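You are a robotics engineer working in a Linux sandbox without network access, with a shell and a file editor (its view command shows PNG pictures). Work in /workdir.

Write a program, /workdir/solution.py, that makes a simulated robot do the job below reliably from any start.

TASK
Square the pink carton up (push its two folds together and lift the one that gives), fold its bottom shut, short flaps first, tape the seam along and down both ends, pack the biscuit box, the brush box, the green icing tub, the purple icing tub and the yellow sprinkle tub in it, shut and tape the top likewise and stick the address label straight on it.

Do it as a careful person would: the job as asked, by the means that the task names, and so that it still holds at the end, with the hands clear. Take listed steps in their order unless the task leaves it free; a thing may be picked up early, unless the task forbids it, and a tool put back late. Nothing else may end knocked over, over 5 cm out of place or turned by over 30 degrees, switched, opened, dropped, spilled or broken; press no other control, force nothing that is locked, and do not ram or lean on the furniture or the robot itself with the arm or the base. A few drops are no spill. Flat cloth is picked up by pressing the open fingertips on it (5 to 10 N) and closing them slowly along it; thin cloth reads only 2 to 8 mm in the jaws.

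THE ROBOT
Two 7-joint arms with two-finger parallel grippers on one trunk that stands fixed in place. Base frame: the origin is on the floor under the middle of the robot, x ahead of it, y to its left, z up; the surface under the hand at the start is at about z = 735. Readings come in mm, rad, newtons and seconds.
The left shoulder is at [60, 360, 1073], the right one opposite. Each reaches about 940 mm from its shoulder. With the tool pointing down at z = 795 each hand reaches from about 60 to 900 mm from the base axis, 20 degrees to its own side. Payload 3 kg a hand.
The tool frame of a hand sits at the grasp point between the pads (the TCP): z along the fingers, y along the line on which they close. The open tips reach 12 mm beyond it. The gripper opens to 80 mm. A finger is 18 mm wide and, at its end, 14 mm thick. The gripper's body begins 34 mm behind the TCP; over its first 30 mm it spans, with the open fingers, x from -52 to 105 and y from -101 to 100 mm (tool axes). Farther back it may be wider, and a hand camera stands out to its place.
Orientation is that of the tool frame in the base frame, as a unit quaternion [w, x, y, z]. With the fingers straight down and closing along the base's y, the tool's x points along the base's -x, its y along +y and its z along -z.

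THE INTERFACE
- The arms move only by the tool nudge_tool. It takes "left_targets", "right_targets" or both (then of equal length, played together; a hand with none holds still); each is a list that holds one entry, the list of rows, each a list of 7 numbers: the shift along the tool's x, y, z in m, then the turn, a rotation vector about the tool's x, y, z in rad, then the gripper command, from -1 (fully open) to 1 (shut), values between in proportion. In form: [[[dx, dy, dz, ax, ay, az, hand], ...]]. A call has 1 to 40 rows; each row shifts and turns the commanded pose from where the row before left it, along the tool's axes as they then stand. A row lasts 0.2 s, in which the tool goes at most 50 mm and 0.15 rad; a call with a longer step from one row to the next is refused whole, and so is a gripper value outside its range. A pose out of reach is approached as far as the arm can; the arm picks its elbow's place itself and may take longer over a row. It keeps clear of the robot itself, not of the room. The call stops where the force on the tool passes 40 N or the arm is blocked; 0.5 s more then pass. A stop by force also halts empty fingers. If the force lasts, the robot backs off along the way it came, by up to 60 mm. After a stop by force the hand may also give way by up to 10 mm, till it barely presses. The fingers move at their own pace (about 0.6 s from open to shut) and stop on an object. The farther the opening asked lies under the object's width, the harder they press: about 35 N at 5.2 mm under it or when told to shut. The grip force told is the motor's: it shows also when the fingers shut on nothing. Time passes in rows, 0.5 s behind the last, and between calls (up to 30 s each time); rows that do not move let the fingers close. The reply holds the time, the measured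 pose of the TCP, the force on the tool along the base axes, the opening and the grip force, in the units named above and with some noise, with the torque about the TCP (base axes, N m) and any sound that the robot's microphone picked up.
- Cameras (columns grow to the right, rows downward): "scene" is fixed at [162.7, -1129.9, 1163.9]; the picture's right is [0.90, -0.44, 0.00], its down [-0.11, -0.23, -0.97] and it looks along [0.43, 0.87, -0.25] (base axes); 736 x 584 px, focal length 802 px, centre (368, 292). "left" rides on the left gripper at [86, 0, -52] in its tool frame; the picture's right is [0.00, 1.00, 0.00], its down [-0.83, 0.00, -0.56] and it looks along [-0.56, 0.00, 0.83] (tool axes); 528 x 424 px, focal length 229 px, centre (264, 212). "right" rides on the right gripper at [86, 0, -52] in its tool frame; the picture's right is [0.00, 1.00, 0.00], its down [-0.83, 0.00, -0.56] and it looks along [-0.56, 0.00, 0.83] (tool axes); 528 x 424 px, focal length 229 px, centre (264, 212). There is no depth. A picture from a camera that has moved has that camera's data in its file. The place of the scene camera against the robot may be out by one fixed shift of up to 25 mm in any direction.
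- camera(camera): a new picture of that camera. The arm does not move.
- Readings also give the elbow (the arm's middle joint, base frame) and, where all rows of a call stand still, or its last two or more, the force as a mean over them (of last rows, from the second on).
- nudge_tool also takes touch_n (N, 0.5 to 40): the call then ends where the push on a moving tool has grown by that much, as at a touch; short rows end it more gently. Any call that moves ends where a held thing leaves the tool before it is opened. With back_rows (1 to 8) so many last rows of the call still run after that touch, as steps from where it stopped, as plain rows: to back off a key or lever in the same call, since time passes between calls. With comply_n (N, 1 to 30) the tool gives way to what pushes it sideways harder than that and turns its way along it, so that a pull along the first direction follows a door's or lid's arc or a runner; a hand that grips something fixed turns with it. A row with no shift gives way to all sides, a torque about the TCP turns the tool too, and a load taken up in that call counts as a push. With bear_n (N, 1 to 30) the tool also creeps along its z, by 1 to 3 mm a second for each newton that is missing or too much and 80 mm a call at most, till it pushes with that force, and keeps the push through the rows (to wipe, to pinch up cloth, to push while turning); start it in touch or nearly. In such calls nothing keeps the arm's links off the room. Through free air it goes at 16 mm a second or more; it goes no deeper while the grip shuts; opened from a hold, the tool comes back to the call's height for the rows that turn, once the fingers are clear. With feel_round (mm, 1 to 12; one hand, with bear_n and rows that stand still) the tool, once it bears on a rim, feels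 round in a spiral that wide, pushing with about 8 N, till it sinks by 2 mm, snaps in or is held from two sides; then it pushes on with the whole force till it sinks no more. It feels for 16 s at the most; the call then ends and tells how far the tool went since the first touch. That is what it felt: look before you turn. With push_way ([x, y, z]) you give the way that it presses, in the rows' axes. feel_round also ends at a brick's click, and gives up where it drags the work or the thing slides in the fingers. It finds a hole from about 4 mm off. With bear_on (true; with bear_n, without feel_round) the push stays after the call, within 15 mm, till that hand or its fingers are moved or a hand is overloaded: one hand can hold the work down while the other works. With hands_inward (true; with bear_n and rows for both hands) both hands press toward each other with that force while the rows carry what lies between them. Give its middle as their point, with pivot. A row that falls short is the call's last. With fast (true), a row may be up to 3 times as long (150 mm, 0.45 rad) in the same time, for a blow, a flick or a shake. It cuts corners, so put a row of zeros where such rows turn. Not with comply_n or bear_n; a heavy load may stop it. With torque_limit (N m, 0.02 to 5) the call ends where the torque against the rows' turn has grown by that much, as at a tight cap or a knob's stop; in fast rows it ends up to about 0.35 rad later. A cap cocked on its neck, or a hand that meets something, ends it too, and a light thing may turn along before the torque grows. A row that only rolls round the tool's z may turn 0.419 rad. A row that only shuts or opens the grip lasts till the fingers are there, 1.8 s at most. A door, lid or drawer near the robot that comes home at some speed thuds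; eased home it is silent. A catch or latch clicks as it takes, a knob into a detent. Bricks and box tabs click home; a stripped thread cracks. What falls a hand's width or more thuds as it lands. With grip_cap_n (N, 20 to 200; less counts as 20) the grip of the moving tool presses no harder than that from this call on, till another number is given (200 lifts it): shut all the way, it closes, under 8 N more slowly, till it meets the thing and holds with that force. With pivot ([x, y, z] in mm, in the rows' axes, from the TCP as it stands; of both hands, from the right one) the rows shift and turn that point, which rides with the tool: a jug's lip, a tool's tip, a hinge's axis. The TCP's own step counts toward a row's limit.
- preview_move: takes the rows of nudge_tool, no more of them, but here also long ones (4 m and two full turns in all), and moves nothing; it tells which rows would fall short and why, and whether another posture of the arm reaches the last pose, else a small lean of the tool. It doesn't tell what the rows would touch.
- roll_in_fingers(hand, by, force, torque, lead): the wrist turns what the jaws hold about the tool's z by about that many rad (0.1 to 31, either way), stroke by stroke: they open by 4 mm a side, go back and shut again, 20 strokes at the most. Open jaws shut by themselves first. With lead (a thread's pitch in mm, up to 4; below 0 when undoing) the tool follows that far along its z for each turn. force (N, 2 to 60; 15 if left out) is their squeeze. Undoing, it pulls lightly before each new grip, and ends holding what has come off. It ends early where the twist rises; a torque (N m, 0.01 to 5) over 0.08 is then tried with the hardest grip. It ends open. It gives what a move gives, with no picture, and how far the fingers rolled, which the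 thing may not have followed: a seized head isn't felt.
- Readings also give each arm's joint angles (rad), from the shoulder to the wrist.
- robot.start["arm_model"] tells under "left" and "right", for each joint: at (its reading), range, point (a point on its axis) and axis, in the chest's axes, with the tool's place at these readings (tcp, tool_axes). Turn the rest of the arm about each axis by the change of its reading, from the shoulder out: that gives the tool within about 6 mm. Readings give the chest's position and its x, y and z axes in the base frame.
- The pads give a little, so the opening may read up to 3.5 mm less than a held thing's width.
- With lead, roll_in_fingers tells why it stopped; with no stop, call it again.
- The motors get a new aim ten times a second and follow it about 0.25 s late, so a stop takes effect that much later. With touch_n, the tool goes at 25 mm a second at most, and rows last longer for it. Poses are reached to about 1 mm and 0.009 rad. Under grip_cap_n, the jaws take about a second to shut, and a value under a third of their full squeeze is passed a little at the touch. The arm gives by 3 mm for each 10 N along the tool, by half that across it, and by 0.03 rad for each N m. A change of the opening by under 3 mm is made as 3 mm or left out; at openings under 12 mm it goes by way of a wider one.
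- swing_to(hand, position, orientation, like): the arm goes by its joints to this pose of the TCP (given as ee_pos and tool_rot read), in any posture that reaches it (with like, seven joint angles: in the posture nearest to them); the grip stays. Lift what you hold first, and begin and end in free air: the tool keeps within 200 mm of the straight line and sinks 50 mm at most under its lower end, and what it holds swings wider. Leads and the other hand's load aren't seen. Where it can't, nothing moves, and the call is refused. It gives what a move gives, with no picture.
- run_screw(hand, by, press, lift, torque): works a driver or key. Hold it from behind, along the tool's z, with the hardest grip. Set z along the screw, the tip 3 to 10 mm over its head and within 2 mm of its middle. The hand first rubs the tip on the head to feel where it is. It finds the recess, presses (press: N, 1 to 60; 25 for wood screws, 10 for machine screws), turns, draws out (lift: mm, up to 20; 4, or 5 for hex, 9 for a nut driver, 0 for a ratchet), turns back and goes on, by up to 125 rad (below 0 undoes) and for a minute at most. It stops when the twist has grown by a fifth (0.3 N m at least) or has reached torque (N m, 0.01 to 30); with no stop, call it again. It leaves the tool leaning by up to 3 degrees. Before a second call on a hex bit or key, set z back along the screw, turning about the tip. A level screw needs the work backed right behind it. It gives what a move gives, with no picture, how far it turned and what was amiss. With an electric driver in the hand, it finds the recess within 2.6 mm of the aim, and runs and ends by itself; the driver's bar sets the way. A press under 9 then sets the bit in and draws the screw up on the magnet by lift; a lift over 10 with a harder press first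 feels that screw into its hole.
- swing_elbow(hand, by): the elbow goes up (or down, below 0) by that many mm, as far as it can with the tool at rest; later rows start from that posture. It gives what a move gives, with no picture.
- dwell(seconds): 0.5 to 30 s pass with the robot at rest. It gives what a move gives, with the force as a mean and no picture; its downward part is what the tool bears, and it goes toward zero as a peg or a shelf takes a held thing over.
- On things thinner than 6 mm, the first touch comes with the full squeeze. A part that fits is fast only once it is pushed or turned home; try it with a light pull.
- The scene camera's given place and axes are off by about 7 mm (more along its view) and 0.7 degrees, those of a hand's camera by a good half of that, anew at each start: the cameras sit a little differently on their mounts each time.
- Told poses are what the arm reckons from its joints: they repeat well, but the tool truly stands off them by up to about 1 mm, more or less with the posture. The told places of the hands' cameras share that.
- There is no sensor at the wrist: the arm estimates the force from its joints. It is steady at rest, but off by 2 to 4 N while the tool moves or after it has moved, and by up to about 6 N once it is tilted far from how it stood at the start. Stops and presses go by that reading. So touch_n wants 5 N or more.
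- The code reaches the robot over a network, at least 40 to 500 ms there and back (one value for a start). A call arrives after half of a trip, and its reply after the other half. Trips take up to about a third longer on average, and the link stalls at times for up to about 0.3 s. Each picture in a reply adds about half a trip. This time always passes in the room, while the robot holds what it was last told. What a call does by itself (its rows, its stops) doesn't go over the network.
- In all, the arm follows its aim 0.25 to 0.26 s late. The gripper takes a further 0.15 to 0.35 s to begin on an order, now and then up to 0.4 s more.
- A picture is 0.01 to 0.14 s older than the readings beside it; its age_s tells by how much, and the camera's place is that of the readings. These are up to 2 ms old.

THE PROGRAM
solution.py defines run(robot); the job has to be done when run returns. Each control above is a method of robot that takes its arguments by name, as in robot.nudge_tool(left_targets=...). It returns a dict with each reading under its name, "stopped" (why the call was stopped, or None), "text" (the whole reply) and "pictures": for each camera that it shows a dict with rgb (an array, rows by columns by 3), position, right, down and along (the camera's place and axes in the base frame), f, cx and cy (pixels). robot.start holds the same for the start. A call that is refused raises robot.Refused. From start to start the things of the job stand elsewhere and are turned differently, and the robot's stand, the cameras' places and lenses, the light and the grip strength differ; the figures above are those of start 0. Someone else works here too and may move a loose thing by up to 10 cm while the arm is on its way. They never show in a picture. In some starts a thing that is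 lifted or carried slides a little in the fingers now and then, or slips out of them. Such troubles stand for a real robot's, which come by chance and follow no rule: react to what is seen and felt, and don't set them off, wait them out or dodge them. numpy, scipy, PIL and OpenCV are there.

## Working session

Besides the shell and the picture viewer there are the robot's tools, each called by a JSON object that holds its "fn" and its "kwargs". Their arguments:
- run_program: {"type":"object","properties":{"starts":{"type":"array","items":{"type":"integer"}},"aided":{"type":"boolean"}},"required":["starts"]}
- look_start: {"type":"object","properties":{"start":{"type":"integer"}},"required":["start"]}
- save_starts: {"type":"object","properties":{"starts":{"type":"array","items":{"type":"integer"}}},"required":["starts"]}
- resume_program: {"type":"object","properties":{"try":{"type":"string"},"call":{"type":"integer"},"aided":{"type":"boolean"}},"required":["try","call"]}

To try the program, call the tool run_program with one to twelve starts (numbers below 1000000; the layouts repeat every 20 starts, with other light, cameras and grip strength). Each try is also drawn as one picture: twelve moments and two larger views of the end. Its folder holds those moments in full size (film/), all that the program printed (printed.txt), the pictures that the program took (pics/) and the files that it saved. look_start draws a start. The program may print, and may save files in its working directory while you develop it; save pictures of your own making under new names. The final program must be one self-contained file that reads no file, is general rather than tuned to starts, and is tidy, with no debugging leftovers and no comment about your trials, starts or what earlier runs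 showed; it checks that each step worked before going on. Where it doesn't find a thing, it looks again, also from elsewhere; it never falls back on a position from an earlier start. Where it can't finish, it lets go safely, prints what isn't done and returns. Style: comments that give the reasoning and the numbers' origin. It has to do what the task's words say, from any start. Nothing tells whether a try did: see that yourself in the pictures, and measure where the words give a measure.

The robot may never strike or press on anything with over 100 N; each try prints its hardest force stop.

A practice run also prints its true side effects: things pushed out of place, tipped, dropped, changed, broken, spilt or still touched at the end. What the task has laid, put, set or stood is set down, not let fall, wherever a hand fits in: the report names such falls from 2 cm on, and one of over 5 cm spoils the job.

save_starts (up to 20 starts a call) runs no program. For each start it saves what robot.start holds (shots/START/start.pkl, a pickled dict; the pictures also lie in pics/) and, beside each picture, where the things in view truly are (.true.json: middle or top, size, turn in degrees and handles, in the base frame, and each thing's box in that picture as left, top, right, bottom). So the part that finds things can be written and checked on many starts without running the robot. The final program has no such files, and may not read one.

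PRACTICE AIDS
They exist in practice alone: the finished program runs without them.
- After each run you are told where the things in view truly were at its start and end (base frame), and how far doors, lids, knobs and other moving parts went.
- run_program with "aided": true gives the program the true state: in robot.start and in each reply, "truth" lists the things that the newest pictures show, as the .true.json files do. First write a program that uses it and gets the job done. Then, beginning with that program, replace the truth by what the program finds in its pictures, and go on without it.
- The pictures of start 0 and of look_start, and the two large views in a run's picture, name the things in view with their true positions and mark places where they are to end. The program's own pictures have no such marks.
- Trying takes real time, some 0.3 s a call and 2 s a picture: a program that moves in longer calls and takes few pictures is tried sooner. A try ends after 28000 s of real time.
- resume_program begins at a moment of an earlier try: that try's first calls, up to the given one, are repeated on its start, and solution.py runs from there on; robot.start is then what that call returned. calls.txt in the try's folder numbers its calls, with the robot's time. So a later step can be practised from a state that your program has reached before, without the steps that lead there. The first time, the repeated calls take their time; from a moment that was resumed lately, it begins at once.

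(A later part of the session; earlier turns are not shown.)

View /workdir/v/m.png

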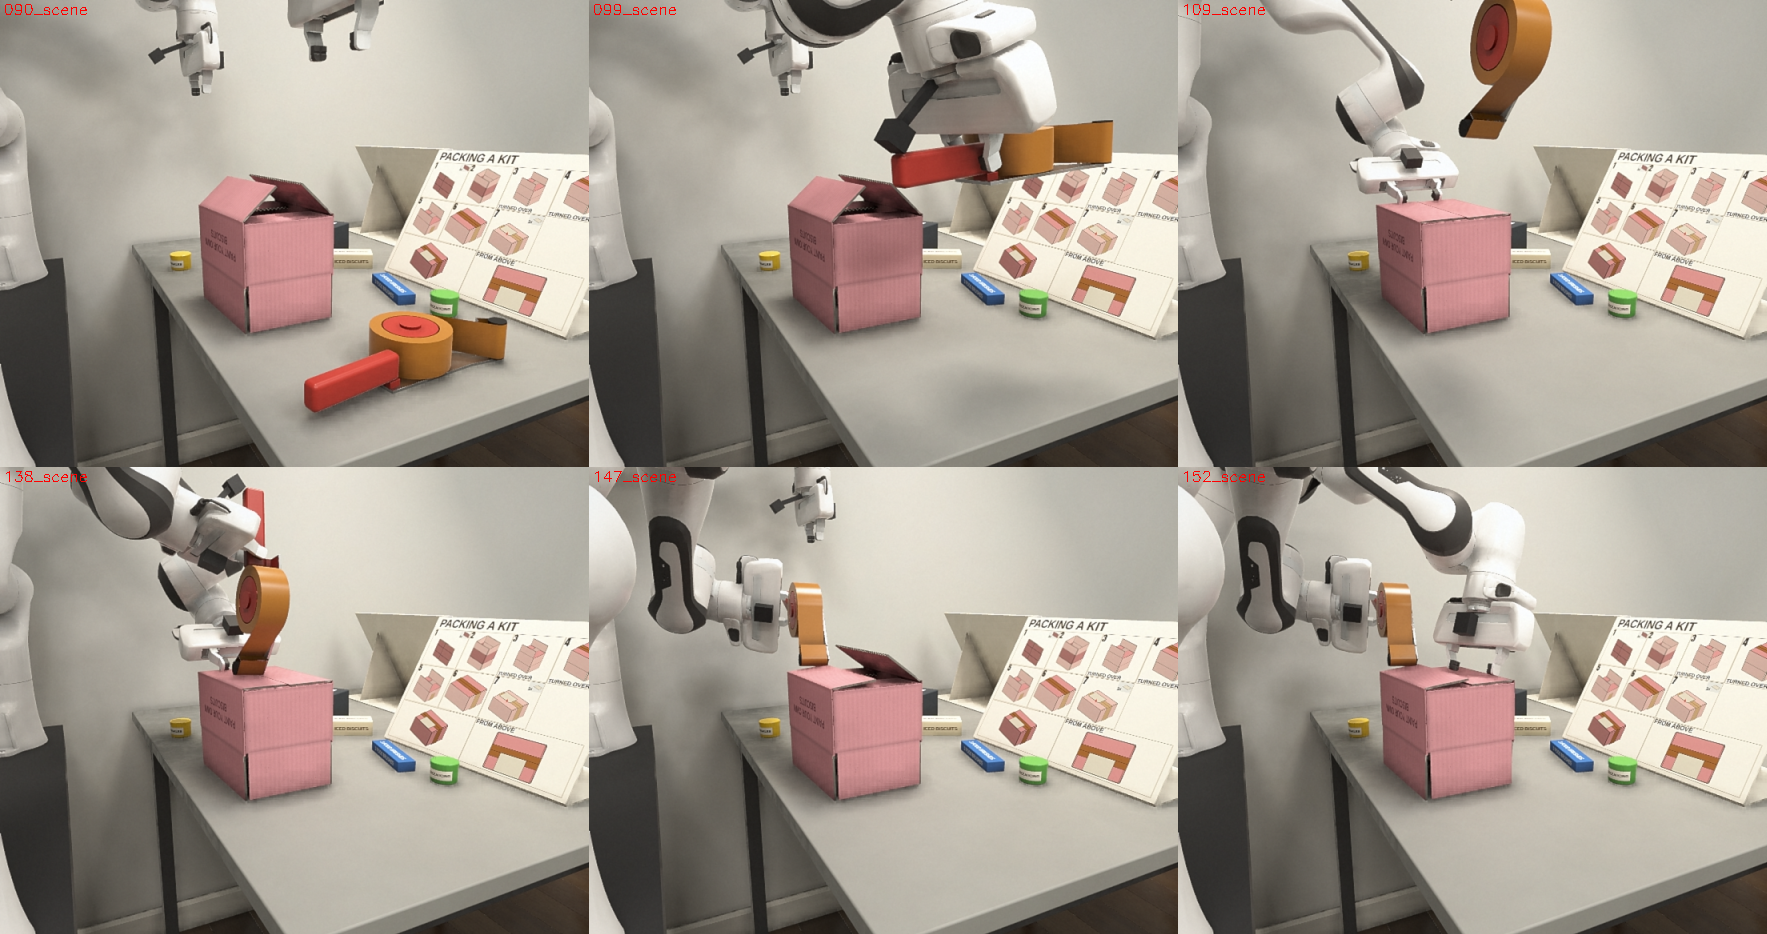

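```bash
cd /workdir; cut -c1-250 runs/046_start4/log.txt | sed -n 20,130p; cat runs/050_start4/printed.txt | tail -30
```

```text
ready left 0.21 [0.2, -0.11, -0.01, 2.39, 0.9, 1.12, -2.14]
ready right 0.21 [0.03, -0.56, 0.3, 2.82, 1.27, 0.84, -1.91]
box [448.3  -4.8 911.5] 76.0 tilt 90 z 861.0 bbf=48.7 bw=92.6 fbf=49.7 lbf=91.6 ltf=0.0 lw=87.4 rbf=91.3 rw=87.4
 #37 t=167.2 L[478.7 116.5 877.6] F[-1.   0.2 -0.9] w80.1 g0 | R[ 418.1 -126.2  878.5] F[-0.3 -1.3  1.7] w80.1 g0
 #38 t=169.2 L[479.5 115.1 878.6] F[ 1.5  9.9 -1.2] w80.1 g0 | R[ 419.4 -124.1  878. ] F[ -1.4 -12.    1.7] w80.1 g0
box [446.4  -2.9 911.5] 79.0 tilt 90 z 861.0 bbf=48.6 fbf=49.7 lbf=91.6 ltf=0.0 lw=87.4 rbf=91.3 rtf=-0.0 rw=87.4
 #40 t=174.9 L[491.4  83.  892.1] F[-1.1 11.3 -0.1] w80.1 g0 | R[ 490.6 -162.   892.3] F[  1.8 -10.2   1.9] w80.1 g0
box [439.5 -39.7 911.5] 92.0 tilt 90 z 861.0 bbf=48.4 bw=92.6 lbf=91.6 ltf=0.0 lw=87.4 rbf=91.3 rtf=-0.0 rw=87.4
 #42 t=177.4 L[490.9  82.9 877.6] F[-1.1 10.6  0.1] w80.1 g0 | R[ 491.  -162.1  879.1] F[  0.6 -10.8   3.2] w80.1 g0
box [439.5 -38.4 911.5] 93.0 tilt 90 z 861.0 bbf=48.4 bw=92.6 lbf=91.6 ltf=0.0 lw=87.4 rbf=91.3 rtf=-0.0 rw=87.4
box [439.5 -39.4 911.5] 93.0 tilt 90 z 861.0 bbf=48.4 bw=92.6 fbf=49.5 lbf=91.6 lw=87.4 rbf=91.2 rtf=-0.0 rw=87.4
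ready left 0.71 [0.07, -0.42, 0.06, 2.33, 0.03, 1.24, 0.12]
ready right 0.71 [-0.09, -0.43, 0.21, 2.32, 0.09, 1.24, 0.06]
ready right 0.24 [-0.47, -0.44, 0.49, 2.76, 0.63, 0.44, -0.66]
gripped #54 t=200.1 L[ 479.9  300.1 1139.9] F[-0.2  1.1 -0.5] w80.1 g0 | R[ 492.7 -374.6  764. ] F[-0.9 -0.2  0.3] w22.1 g25
box [439.5 -39.4 911.5] 93.0 tilt 90 z 861.0 bbf=48.4 fbf=49.5 lbf=91.6 lw=87.4 rbf=91.2 rtf=-0.0 rw=87.4
ready left 0.10 [-0.03, -0.12, -0.08, 1.88, -0.01, 1.39, -0.11]
ready right 0.07 [0.44, -0.92, -0.2, 2.78, -1.34, 0.32, -1.86]
ready left 0.18 [0.46, -0.24, 0.2, 2.28, 0.21, 0.99, -0.97]
 #62 t=218.1 L[436.1  35.5 929.8] F[-0.1 -1.2 13.2] w78.7 g0 | R[ 449.8 -239.5 1238.1] F[ 0.1 -0.5 -2.6] w21.8 g24
 #64 t=223.2 L[434.8  47.7 928.3] F[-2.   0.1 16.6] w56.0 g0 | R[ 449.7 -239.5 1238.1] F[-0.4 -0.4 -3.2] w21.8 g24
box [438.5 -39.4 911.5] 93.0 tilt 90 z 861.0 bbf=90.3 bw=92.6 fbf=90.4 lbf=91.6 ltf=0.0 lw=87.4 rbf=91.2
  cmd [-150.  -45.    0.] is [-151.5  -44.7   -2.2] tq 0.23 F [ 1.7 -1.1 -3.7] w 21.8 L [-0.7 -0.1 17.4] {}
  cmd [-130.  -45.    0.] is [-131.5  -44.8   -2.1] tq 0.22 F [ 0.9 -1.7 -3.3] w 21.8 L [-0.8  0.  17.4] {}
  cmd [-122.  -45.    0.] is [-124.9  -45.3   -2.5] tq 0.11 F [ 1.4 -2.7 -4.7] w 21.8 L [-0.7 -0.1 17.4] {}
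  cmd [-120.  -45.    0.] is [-124.2  -46.1   -2.7] tq -0.17 F [ 1.4 -3.5 -5.1] w 22.1 L [-0.8  0.  17.5] {}
  cmd [-118.  -45.    0.] is [-123.7  -46.2   -2.4] tq -0.36 F [ 1.1 -3.9 -2.5] w 22.1 L [-0.8  0.  17.4] {}
  cmd [-116.  -45.    0.] is [-122.9  -46.    -2.5] tq -0.53 F [ 0.4 -4.4 -3.3] w 22.1 L [-0.8 -0.1 17.4] {}
   >> heard: rip
  cmd [-114.  -45.    0.] is [-121.6  -45.8   -2.2] tq -0.64 F [ 0.7 -3.2 -4.2] w 22.1 L [-0.7 -0.1 17.5] {'rip': 1}
  cmd [-112.  -45.    0.] is [-119.7  -45.8   -2.5] tq -0.57 F [-0.6 -4.9 -2.9] w 22.1 L [-0.8  0.1 17.7] {'rip': 1}
  cmd [-110.  -45.    0.] is [-117.8  -46.1   -1.9] tq -0.59 F [ 0.4 -5.6 -1.8] w 22.4 L [-0.9  0.2 17.6] {'rip': 1}
  cmd [-109.  -30.    0.] is [-115.4  -31.6   -2.5] tq -0.46 F [ 0.7 -5.  -4. ] w 22.4 L [-0.9  0.4 18.5] {'rip': 1}
  cmd [-109.  -15.    0.] is [-114.3  -16.    -2.5] tq -0.42 F [ 0.3 -3.6 -4.2] w 22.4 L [-0.8  0.9 17.7] {'rip': 1}
  cmd [-109.   -3.    0.] is [-114.4   -3.6   -3.1] tq -0.38 F [ 0.9 -3.8 -3.2] w 22.4 L [-0.8  0.5 18.3] {'rip': 1}
  cmd [-97.  20.  25.] is [-98.1  19.7  -3.3] tq 0.25 F [ 0.4 -0.3 -3.5] w 21.8 L [-2.8 -0.2 17.4] {'rip': 1}
  cmd [-97.  16.  25.] is [-98.2  16.1  -3.3] tq 0.18 F [ 0.5  0.1 -4.3] w 21.8 L [-2.8 -0.1 17.1] {'rip': 1}
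  cmd [-97.  14.  25.] is [-98.3  14.5  -3.6] tq 0.16 F [-0.2  0.4 -3.5] w 21.8 L [-2.7 -0.1 17.2] {'rip': 1}
   >> heard: snap, rip
  cmd [-97.  12.  25.] is [-99.   13.8  -3.3] tq 0.00 F [0.1 0.4 3.5] w 21.8 L [-2.8  0.  17. ] {'rip': 2, 'snap': 1}
  cmd [-97.  10.  25.] is [-99.7  13.7  -2.8] tq -0.21 F [0.  0.8 8.7] w 21.8 L [-2.7  0.  17. ] {'rip': 2, 'snap': 1}
  cmd [-97.   8.  25.] is [-101.8   13.5   -2.7] tq -0.47 F [ 0.3  0.2 10.8] w 22.1 L [-2.7 -0.1 17.1] {'rip': 2, 'snap': 1}
   >> heard: rip
  cmd [-70.   8.  25.] is [-77.9  12.1  -2.6] tq -0.71 F [ 0.9 -2.   8.2] w 22.4 L [-2.8 -0.2 17.1] {'rip': 3, 'snap': 1}
   >> heard: rip
  cmd [-40.   8.  25.] is [-47.6  11.8  -2.7] tq -0.63 F [ 0.8 -2.1  7.2] w 22.4 L [-2.7 -0.1 17.1] {'rip': 4, 'snap': 1}
   >> heard: rip, rip
  cmd [10.  8. 25.] is [-1.2 11.6 -2.7] tq -0.62 F [ 0.  -0.5  7.4] w 22.4 L [-2.7 -0.2 17. ] {'rip': 6, 'snap': 1}
box [438.5 -39.4 911.5] 93.0 tilt 90 z 861.0 bbf=90.3 bw=92.6 fbf=90.4 lbf=91.6 ltf=0.0 lw=87.4 rbf=91.2
ready left 0.10 [-0.05, -0.12, -0.06, 1.88, -0.01, 1.39, -0.11]
   >> heard: rip
  cmd [50.  8. 25.] is [39.9 11.7 -2.8] tq -0.51 F [ 1.  -3.4  6.7] w 22.4 L [1.1 0.6 0. ] {'rip': 7, 'snap': 1}
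   >> heard: rip, rip
  cmd [98.  8. 25.] is [88.4 11.4 -2.1] tq -0.45 F [ 1.4 -3.4  6.9] w 22.4 L [ 1.1 -0.1 -0.1] {'rip': 9, 'snap': 1}
   >> heard: rip
  cmd [96. 18. 72.] is [92.9 14.2 -2.4] tq 0.34 F [-0.3 -0.9 -3.1] w 22.1 L [-0.4  0.   0.4] {'rip': 10, 'snap': 1}
box [438.5 -39.4 911.5] 93.0 tilt 90 z 861.0 bbf=90.3 bw=92.6 fbf=90.3 lbf=91.6 ltf=0.0 lw=87.4 rbf=91.2
ready left -0.02 [0.08, 0.45, 0.64, 1.65, 0.05, 1.28, -2.06]
 #99 t=305.1 L[498.7 -47.9 928.1] F[-1.3  0.8 19.7] w80.1 g0 | R[ 422.8  227.1 1019.1] F[ 0.5 -2.8 -2.2] w21.8 g24
box [439.5 -38.4 911.5] 93.0 tilt 90 z 861.0 bbf=90.3 bw=92.6 fbf=90.2 lbf=91.6 lw=87.4 rbf=91.1 rw=87.4
  cmd [128. -10.  72.] is [124.9 -11.4  -3.2] tq 0.40 F [-0.1 -1.  -2.8] w 21.8 L [-0.9  0.5 19.5] {'rip': 10, 'snap': 1}
  cmd [122. -10.  72.] is [120.3 -12.3  -2.9] tq 0.69 F [-0.6  2.1 -2.8] w 22.1 L [-0.6  0.2 19.7] {'rip': 10, 'snap': 1}
   >> heard: rip
  cmd [120. -10.  72.] is [119.2 -12.8  -3.3] tq 0.74 F [-1.   3.9 -3.6] w 22.1 L [-0.8  0.1 19.5] {'rip': 11, 'snap': 1}
   >> heard: rip
  cmd [118. -10.  72.] is [117.3 -12.9  -3.2] tq 0.77 F [ 0.6  5.2 -3.2] w 22.4 L [-0.7 -0.2 19.6] {'rip': 12, 'snap': 1}
  cmd [116. -10.  72.] is [115.5 -13.1  -3.9] tq 0.86 F [ 0.8  7.1 -1.9] w 22.7 L [-0.8  0.  19.4] {'rip': 12, 'snap': 1}
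  cmd [114. -10.  72.] is [113.5 -13.4  -3.2] tq 0.81 F [ 1.3  5.5 -3.4] w 23.0 L [-0.8 -0.5 19.5] {'rip': 12, 'snap': 1}
  cmd [112. -10.  72.] is [112.  -13.6  -3.4] tq 0.88 F [ 1.8  5.6 -2.5] w 23.2 L [-0.6 -0.3 19.5] {'rip': 12, 'snap': 1}
   >> heard: rip
  cmd [112. -25.  72.] is [110.8 -29.   -3.3] tq 0.94 F [ 1.2  4.8 -2.5] w 23.5 L [-0.7 -0.6 19.4] {'rip': 13, 'snap': 1}
  cmd [112. -45.  72.] is [110.9 -48.4  -4.3] tq 0.95 F [ 0.4  5.9 -2.5] w 23.5 L [-0.6 -0.7 19.4] {'rip': 13, 'snap': 1}
  cmd [122. -78.  52.] is [117.1 -78.7  -2.6] tq 0.38 F [ 0.2 -0.1 -3.2] w 23.5 L [-0.6 -0.2 19.4] {'rip': 13, 'snap': 1}
  cmd [118. -78.  48.] is [113.3 -78.9  -3.8] tq 0.42 F [ 1.3 -0.7 -3.5] w 23.5 L [-0.6 -0.2 19.4] {'rip': 13, 'snap': 1}
  cmd [150. -60.  45.] is [145.8 -61.4  -4.1] tq 0.41 F [ 0.3 -2.1 -5.1] w 23.5 L [-0.6 -0.4 19.4] {'rip': 13, 'snap': 1}
box [439.5 -39.4 911.5] 93.0 tilt 90 z 861.0 bbf=90.3 bw=92.6 fbf=90.1 lbf=91.5 lw=87.4 rbf=91.1 rw=87.4
ready left 0.10 [-0.05, -0.12, -0.06, 1.88, -0.01, 1.39, -0.11]
   >> heard: snap
  cmd [-190.  130.    0.] is [-194.1  129.2   -2.5] tq 0.13 F [ 0.  -0.2 -2.1] w 22.1 L [-0.7 -0.8 -0.2] {'rip': 13, 'snap': 2}
ready right 0.23 [-0.33, -0.42, 0.34, 2.77, 0.51, 0.41, -0.58]
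down #119 t=359.3 L[ 579.9  420.  1200. ] F[ 0.9  1.2 -0.5] w80.1 g0 | R[ 496.1 -374.2  768.4] F[0.8 1.  0.5] w22.1 g24
ready left 0.71 [0.05, -0.42, 0.08, 2.33, 0.04, 1.24, 0.11]
ready right 0.71 [-0.09, -0.43, 0.21, 2.32, 0.09, 1.24, 0.06]
box [439.5 -39.4 911.5] 93.0 tilt 90 z 861.0 bbf=90.3 bw=92.6 fbf=90.1 lbf=91.5 lw=87.4 rbf=91.1 rtf=-0.0 rw=87.4
```

```bash
cd /workdir; for r in runs/0{2,3,4}*; do echo $r $(grep -c "heard" $r/log.txt 2>/dev/null) ; done; cat dev/gun0.py; sed -n '/^def run/,$p' runs/046_start4/solution.py
```

```text
runs/020_start4 0
runs/021_start4 0
runs/022_start4 0
runs/023_start4 0
runs/024_start4 0
runs/025_start4 0
runs/026_start4 0
runs/027_start4 0
runs/028_start4 0
runs/029_start4 3
runs/030_start4 10
runs/031_start4 7
runs/032_start4 5
runs/033_start4 7
runs/034_start4 2
runs/035_start4 0
runs/036_start4 1
runs/037_start4 1
runs/038_start4 1
runs/039_start4 0
runs/040_start4 0
runs/041_start4 1
runs/042_start4 2
runs/043_start4 2
runs/044_start4 1
runs/045_start4 2
runs/046_start4 12
runs/047_start4 0
runs/048_start4 0
runs/049_start4 0
def gun_truth(b, *cams):
    b.truth = {}
    for c in cams or ('scene',): b.cam(c)
    g = b.truth.get('red tape gun')
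    if g:
        R, p = b.R('right'), b.pos('right')
        print('   gun', g['centre'], g['yaw'], g['tilt'], 'in tool: centre', R.T @ (A(*g['centre']) - p), 'handle', R.T @ (A(*g['handles'][0]) - p), 'torque', b.last['right_torque'])
    print([ (n, {k: v for k, v in t.items() if k != 'name'}) for n, t in b.truth.items() if 'tape' in n and n != 'red tape gun'])
GRIP = A(42, 0, 0); ROLLER = A(235.7, -30.1, 0)
G2T = rot(Y, -23) @ DOWN      # tool axes in the gun's frame
def gun_pose(roller, s, lam):
    """roller centre, travel direction s, lean lam (deg, handle leading +)"""
    gx = -(s * sind(lam) + Z * cosd(lam)); gy = -(s * cosd(lam) - Z * sind(lam))
    G = np.column_stack([gx, gy, np.cross(gx, gy)])
    return roller + G @ (GRIP - ROLLER), G @ G2T
def pick_gun(b):
    b.cam('scene'); g = b.truth.get('red tape gun') or {'yaw': 9, 'handles': [[452, -381, 764]]}; G = rot(Z, g['yaw'])
    p = A(*g['handles'][0]) + G @ GRIP; R = G @ G2T
    return [(p + Z * 250, R), (p + Z * 120, R), (p + Z * 30, R), (p, R), (p + Z * 250, R)]
def hold_way(C, a, along=-72):
    R = frame(-Z, -a)
    return [(C + a * along + Z * z, R) for z in (190, 90, 70, 3 + 12.4 - 4)]
def roller_now(b):
    G = b.R('right') @ G2T.T
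    return b.pos('right') + G @ (ROLLER - GRIP)
def tape_info(b, *cams):
    b.truth = {}
    for c in cams or ('scene',): b.cam(c)
    g = b.truth.get('red tape gun'); R, p = b.R('right'), b.pos('right')
    print('   roller', roller_now(b), 'gun in tool', g and R.T @ (A(*g['centre']) - p), g and R.T @ (A(*g['handles'][0]) - p), 'tq', b.last['right_torque'])
    print('   ', ' '.join(f"{''.join(w[0] for w in n.split()[2:])}={t['now']:.1f}" for n, t in sorted(b.truth.items()) if 'now' in t and n.startswith('pink')), [(t['centre'], t['yaw'], t['tilt']) for n, t in b.truth.items() if n == 'pink carton'],
          [(n, {k: v for k, v in t.items() if k != 'name'}) for n, t in b.truth.items() if 'tape' in n and n != 'red tape gun'])
def brief(b, tag, cam='scene'):
    b.truth = {}; b.cam(cam); g = b.truth.get('red tape gun'); R, p = b.R('right'), b.pos('right')
    c = b.truth.get('pink carton')
    print(tag, 'roller', roller_now(b), 'F', b.force('right'), 'tq', b.last['right_torque'], 'w', b.last['right_grip_width'], 'h', g and R.T @ (A(*g['handles'][0]) - p),
          c and (c['centre'], c['yaw'], c['tilt']), [t['now'] for n, t in sorted(b.truth.items()) if n.endswith(('front bottom flap', 'back bottom flap'))])
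def pressed(top, s, al, up, psi, N, lam):
    """roller on the surface point (al, up) whose normal leans psi from the vertical toward s, pressing with N"""
    nrm = Z * cosd(psi) + s * sind(psi); ax = s * sind(lam) + Z * cosd(lam); F = -N * nrm
    give = 1.7 * F - 1.47 * ax * (ax @ F)
    return gun_pose(top + s * al + Z * up + 13 * nrm + give, s, lam)
def press_pose(p, d, lean):
    R = frame(-Z * cosd(lean) - d * sind(lean), d); return p - R @ A(9, 0, 12.4), R
def run_ways(b, ways_for, jaws):
    """Brings the hands above the carton, looks at it once more, and returns the ways for it as it stands then."""
    b.ready(ways_for(see_box(b)), jaws)
    return ways_for(see_box(b))


def splay_long(b):
    def ways_for(box):
        return {hand: from_above(hand, [on_flap(box.rim + out * WIDTH / 2, out, -a, 60, 12, 1)
                                        for a in (-8, *range(10, 91, 10))], 60, 50 * out)
                for hand, out in long_sides(box)}

    ways = run_ways(b, ways_for, 0)
    b.go(part(ways, 1, 3), step=15)
    b.go(part(ways, 3), step=8)
    b.go({hand: [*way[:5:-1], shifted(way[6], 130 * Z)] for hand, way in ways.items()}, step=15)


def fold_short(b):
    def ways_for(box):
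        ways = {}
        for hand, out in (('left', box.s), ('right', -box.s)):
            crease = box.rim + out * LENGTH / 2 - 3.5 * Z
            way = [tip_pose(crease + 14 * out + 70 * Z, leaning(out, 12), -1)]
            way += [on_flap(crease, out, a, r, 12, -1, 1) for a, r in ((0, 70), (15, 69), (30, 67), (45, 64), (60, 61), (77, 58))]
            way += [on_flap(crease, out, a, r, lean, 1) for a, r, lean in
                    ((90, 40, 12), (105, 39, 10), (120, 39, 7), (132, 39, 4), (142, 40, 2), (151, 40, 0), (159, 39.5, 0))]
            ways[hand] = from_above(hand, way, 60)
        return ways

    ways = run_ways(b, ways_for, 50)
    b.go(part(ways, 1, 3), step=15)
    b.go(part(ways, 3), step=6)
    b.dwell(8)
    b.go({hand: [*way[14:8:-1], shifted(way[9], 120 * Z)] for hand, way in ways.items()}, step=10)


def fold_long(b):
    def ways_for(box):
        ways = {}
        for hand, out in long_sides(box):
            crease, R = box.rim + out * WIDTH / 2, leaning(out, 0)
            way = [tip_pose(crease + 70 * out + 40 * Z, R, -1)]
            way += [tip_pose(crease - out * (FLAP * sind(a) - 3) + Z * (FLAP * cosd(a) - 12 - (a + 45) / 8), R, -1)
                    for a in (-45, -30, -15, 0)]
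            way += [on_flap(crease, out, a, r, lean, -1, 2) for a, r, lean in
                    ((10, 56, 2), (20, 54, 5), (35, 50, 9), (50, 46, 13), (65, 42, 16), (74, 40, 16))]
            ways[hand] = from_above(hand, way + [on_flap(crease, out, 92, 25, 18, 1, 2)], 110)
        return ways

    ways = run_ways(b, ways_for, 80)
    b.go(part(ways, 1, 3), step=15)
    b.go(part(ways, 3), step=5)
    b.dwell(8)
    b.go({hand: [*way[12:9:-1], shifted(way[10], 120 * Z)] for hand, way in ways.items()}, step=10)


# ---------------------------------------------------------------- carrying the carton between both hands

def clasp(middle, axes, pitch, gap):
    """Both hands at the end walls, `gap` off them. `axes` are s, f and up; pitch tilts the fingers down."""
    poses = []
    for out in (axes[:, 0], -axes[:, 0]):
        up, edge = axes[:, 2], -np.sign(pitch)
        R = frame(-out * cosd(pitch) - up * sind(pitch), out * sind(pitch) - up * cosd(pitch))
        poses.append(tip_pose(middle + out * (END + gap) - 9 * edge * up, R, edge))
    return poses


def box_axes(box):
    return np.column_stack([box.s, box.f, Z])


def set_at(b, goal):
    def ways_for(box):
        start, end, turn = box.rim - 45 * Z, goal.rim - 45 * Z, goal.yaw - box.yaw
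        A, B = box_axes(box), box_axes(goal)
        moments = [clasp(start + 150 * Z, A, 45, 45), clasp(start, A, 45, 25), clasp(start, A, 45, 2), clasp(start, A, 45, -5)]
        moments += [clasp(start + (end - start) * k + 14 * Z, rot(Z, turn * k) @ A, 45, -5) for k in np.linspace(0, 1, 7)]
        return paired(moments + [clasp(end, B, 45, -5), clasp(end, B, 45, 25), clasp(end + 150 * Z, B, 45, 45)])

    ways = run_ways(b, ways_for, 80)
    b.go(part(ways, 0, 2), step=20)
    b.go(part(ways, 2, 3), step=5); st(b)
    b.go(part(ways, 3, 4), step=2, still=3); st(b); see_box(b)
    b.go(part(ways, 4, 11), step=5, turn=0.04, still=3); st(b); see_box(b)
    b.go(part(ways, 11, 12), step=3, still=3); st(b); see_box(b)
    b.go(part(ways, 12, 13), step=3)
    b.go(part(ways, 13), step=20); see_box(b)


# ---------------------------------------------------------------- the tape gun
# Its axes: origin in the middle of the handle, x toward the roller, y toward the blade's side.

GUN_GRIP, GUN_ROLLER, ROLLER_RADIUS = vec(42, 0, 0), vec(235.7, -30.1, 0), 13
GUN_TO_TOOL = rot(Y, -23) @ DOWN
GUN_BALLS = np.array([[-45, 0, 0, 22], [-5, 0, 0, 22], [133, 27, 0, 58], [215, -15, 0, 40]], float)


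def gun_way(origin, axes):
    pose = origin + axes @ GUN_GRIP, axes @ GUN_TO_TOOL
    return [shifted(pose, Z * rise) for rise in (250, 120, 30, 0, 250)]


def take_gun(b):
    way = gun_way(*see_gun(b))
    b.ready({'right': way}, 50)
    b.move('right', *way[1:3])
    b.move('right', way[3], step=5)
    b.jaws('right', 0); st(b, 'gripped')
    b.arms['right'].load = np.c_[(GUN_BALLS[:, :3] - GUN_GRIP) @ GUN_TO_TOOL, GUN_BALLS[:, 3]]
    b.shift('right', 20 * Z, step=4)
    b.move('right', way[4], step=20)
    return way


def put_gun(b, way):
    b.ready({'right': way})
    b.move('right', *way[1:3], step=20)
    b.move('right', shifted(way[3], 3 * Z), step=3, still=2); st(b, 'down')
    b.jaws('right', 50)
    b.arms['right'].load = np.zeros((0, 4))
    b.move('right', way[1], step=10)
    b.move('right', way[0])


class Stroke:
    """One strip of tape: up the right end wall, along the seam and down the left end wall."""

    def __init__(self, b, box):
        self.b, self.box = b, box

    def pose(self, along, up, lean):
        """The hand's pose with the roller's middle at this place from the top's middle; the handle leads by `lean`."""
        s = self.box.s
        x, y = -s * sind(lean) - Z * cosd(lean), Z * sind(lean) - s * cosd(lean)
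        axes = np.column_stack([x, y, np.cross(x, y)])
        return self.box.top + s * along + Z * up + axes @ (GUN_GRIP - GUN_ROLLER), axes @ GUN_TO_TOOL

    def go(self, *places, **how):
        self.place = places[-1]
        r = self.b.move('right', *[self.pose(*p) for p in places], **how)
        b = self.b; p, R = b.pose('right'); ro = p + R @ GUN_TO_TOOL.T @ (GUN_ROLLER - GUN_GRIP) - self.box.top
        debug('  cmd', vec(*self.place), 'is', vec(ro @ self.box.s, ro[2], ro @ self.box.f), 'tq %.2f' % self.twist(), 'F', b.get('right', 'contact_force'), 'w', b.get('right', 'grip_width'), 'L', b.get('left', 'contact_force'), dict(b.heard))
        return r

    def twist(self):
        return 1000 * self.b.get('right', 'torque') @ self.box.f / 1000


def tape(b):
    box = see_box(b); k = Stroke(b, box); s, f = box.s, box.f
    NEAR, TOP, FAR = 0, 25, 72
    plan_r = [k.pose(*p) for p in ((-170, 130, 0), (-150, -45, NEAR), (-118, -45, NEAR), (-118, 20, NEAR), (-95, 20, TOP), (10, 13, TOP), (100, 13, TOP), (98, 15, FAR), (125, 0, FAR), (115, -45, FAR), (120, -78, 40), (150, -60, 45), (150, 45, 35))]
    b.ready({'left': [(vec(580, 420, 1200), DOWN)]}, 80)
    b.ready({'right': plan_r}, alone=True)
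    seam = box.top + 82 * s - 6 * Z
    hold = [tip_pose(seam + Z * z, leaning(s, lean), 1) for z, lean in ((180, 10), (90, 10), (60, 10), (2, 10), (0, 30), (0, 58))]
    b.ready({'left': hold + hold[-1:] * 5, 'right': plan_r[:1] * 6 + plan_r[1:6]}, stay=('right',))
    b.move('left', *hold[1:3]); b.move('left', hold[3], step=4, still=2); st(b)
    b.move('left', *hold[4:], turn=0.08); b.jaws('left', 56); st(b)
    k.box = box = see_box(b)
    k.go((-150, -45, NEAR), step=20, still=3)
    k.go((-130, -45, NEAR), step=5, still=3)
    for al in range(-122, -109, 2): k.go((al, -45, NEAR), step=2, still=3)
    for up in (-30, -15, -3): k.go((-109, up, NEAR), step=3, still=3)
    k.go((-122, 5, NEAR), (-118, 20, NEAR), (-97, 20, TOP), step=4, turn=0.08, still=3)
    for up in (16, 14, 12, 10, 8): k.go((-97, up, TOP), step=2, still=3)
    for al in (-70, -40, 10): k.go((al, 8, TOP), step=5, still=3)
    see_box(b)
    b.shift('left', 30 * Z + 20 * s, step=5)
    b.shift('left', 100 * Z + 150 * s + 100 * X, step=30)
    b.ready({'left': [(vec(580, 420, 1200), DOWN)]})
    for al in (50, 98): k.go((al, 8, TOP), step=5, still=3)
    k.go((96, 16, TOP), (96, 18, FAR), step=4, turn=0.07, still=3)
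    k.box = box = see_box(b); s, f = box.s, box.f
    press = tip_pose(box.top + 62 * f - 10 * s - 10 * Z, leaning(f * cosd(20) + s * sind(20), 20), 1)
    hold = [shifted(press, 110 * Z + 40 * f), shifted(press, 25 * Z), press]
    b.ready({'left': hold + [press] * 4, 'right': plan_r[7:8] * 3 + plan_r[8:12]}, 80, stay=('right',))
    b.move('left', hold[1], step=15); b.move('left', press, step=3, still=2); st(b)
    k.box = box = see_box(b)
    k.go((118, 16, FAR), (128, 4, FAR), (128, -10, FAR), step=3, still=3)
    for al in range(122, 111, -2): k.go((al, -10, FAR), step=2, still=3)
    for up in (-25, -45): k.go((112, up, FAR), step=3, still=3)
    k.go((122, -45, FAR), (122, -78, 52), step=3, turn=0.05, still=3)
    for lean in (48, 45, 42, 39, 36):
        k.go((118, -78, lean), step=2, turn=0.04, still=3)
        if b.heard['snap']: break
    k.go((150, -60, 45), step=3, still=3); see_box(b)
    b.move('left', hold[0], step=15); b.ready({'left': [(vec(580, 420, 1200), DOWN)]})
    k.go((150, 45, 35), (100, 80, 25), (-190, 130, 0), step=20)


# ---- development only
import json
np.set_printoptions(precision=1, suppress=True, linewidth=200)
_LOG = open('log.txt', 'w')
def debug(*a):
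    _LOG.write(' '.join(str(x) for x in a) + '\n'); _LOG.flush()
print = debug
_call, _init = Bot.call, Bot.__init__
def _dev_init(self, robot):
    if 'arm_model' not in robot.start: robot.start['arm_model'] = MODEL
    robot.start.setdefault('chest position', [0, 0, 1073.0])
    _init(self, robot); self.truth = {t['name']: t for t in robot.start.get('truth') or []}; self.n = 0
def _dev_call(self, control, **kw):
    try: rep = _call(self, control, **kw)
    except Trouble as e:
        debug('   >>', e); raise
    self.n += 1
    for t in rep.get('truth') or []: self.truth[t['name']] = t
    for l in rep['text'].split('\n'):
        if not any(l.startswith(k) for k in ('t:', 'left_', 'right_', 'chest', 'left joints', 'right joints', 'taken', 'hardest press', 'stops so far')): debug('   >>', l[:300])
    return rep
Bot.call, Bot.__init__ = _dev_call, _dev_init
def st(b, tag=''):
    f = lambda h: f"{h[0].upper()}{b.get(h,'ee_pos')} F{b.get(h,'contact_force')} w{b.get(h,'grip_width')} g{b.get(h,'grip_force'):.0f}"
    debug(f"{tag} #{b.n} t={b.reading['t']} {f('left')} | {f('right')}")
def peek(b, *cams):
    b.truth = {}
    for c in cams or ('scene',): b.call('camera', camera=c)
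    return b.truth
def flaps(T):
    return ' '.join(f"{''.join(w[0] for w in n.split()[2:])}={t['now']:.1f}" for n, t in sorted(T.items()) if 'now' in t and n.startswith('pink'))
MODEL = {'left': {'at': [0.07435, -0.25045, 0.085, 2.34852, 0.0274, 1.04423, 0.14923], 'range': [[-2.86234, 2.86234], [-1.72788, 1.72788], [-2.86234, 2.86234], [0.10472, 3.03687], [-2.86234, 2.86234], [-0.57596, 3.12414], [-3.64774, 2.07694]], 'point': [[60.0, 360.0, 0.0], [60.0, 360.0, 0.0], [-18.1, 365.8, 306.1], [60.8, 352.9, 326.5], [429.9, 297.2, 204.3], [429.9, 297.2, 204.3], [516.8, 284.4, 97.2]], 'axis': [[0.0, 0.0, -1.0], [0.0743, 0.9972, 0.0], [0.2472, -0.0184, -0.9688], [0.156, 0.9875, 0.021], [-0.8548, 0.1243, 0.5038], [0.1424, 0.9898, -0.0027], [0.0018, 0.0024, 1.0]], 'slides': [False, False, False, False, False, False, False], 'tcp': [516.6, 284.2, -2.8], 'tool_axes': [[-1.0, -0.0063, 0.0019], [-0.0063, 1.0, -0.0024], [-0.0018, -0.0024, -1.0]]}, 'right': {'at': [0.35744, 0.18919, 0.06912, 2.05844, -0.01676, 0.89396, 0.43651], 'range': [[-2.86234, 2.86234], [-1.72788, 1.72788], [-2.86234, 2.86234], [0.10472, 3.03687], [-2.86234, 2.86234], [-0.57596, 3.12414], [-3.64774, 2.07694]], 'point': [[60.0, -360.0, 0.0], [60.0, -360.0, 0.0], [115.7, -339.2, 310.4], [189.4, -305.6, 294.9], [508.3, -158.7, 118.9], [508.3, -158.7, 118.9], [588.1, -121.5, 12.0]], 'axis': [[0.0, 0.0, 1.0], [-0.3499, 0.9368, 0.0], [0.1761, 0.0658, 0.9822], [-0.4125, 0.9109, 0.013], [0.7071, 0.3292, -0.6258], [-0.4221, 0.9066, -0.0001], [0.0006, 0.0002, -1.0]], 'slides': [False, False, False, False, False, False, False], 'tcp': [588.2, -121.5, -88.0], 'tool_axes': [[-1.0, 0.0008, -0.0006], [0.0008, 1.0, 0.0002], [0.0006, 0.0002, -1.0]]}}
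def run(robot):
    b = Bot(robot)
    splay_long(b); b.home(); fold_short(b); b.home(); fold_long(b); b.home()
    set_at(b, Box(490, -40, 90, False)); b.home()
    way = take_gun(b); tape(b); put_gun(b, way); b.home(); see_box(b)
```

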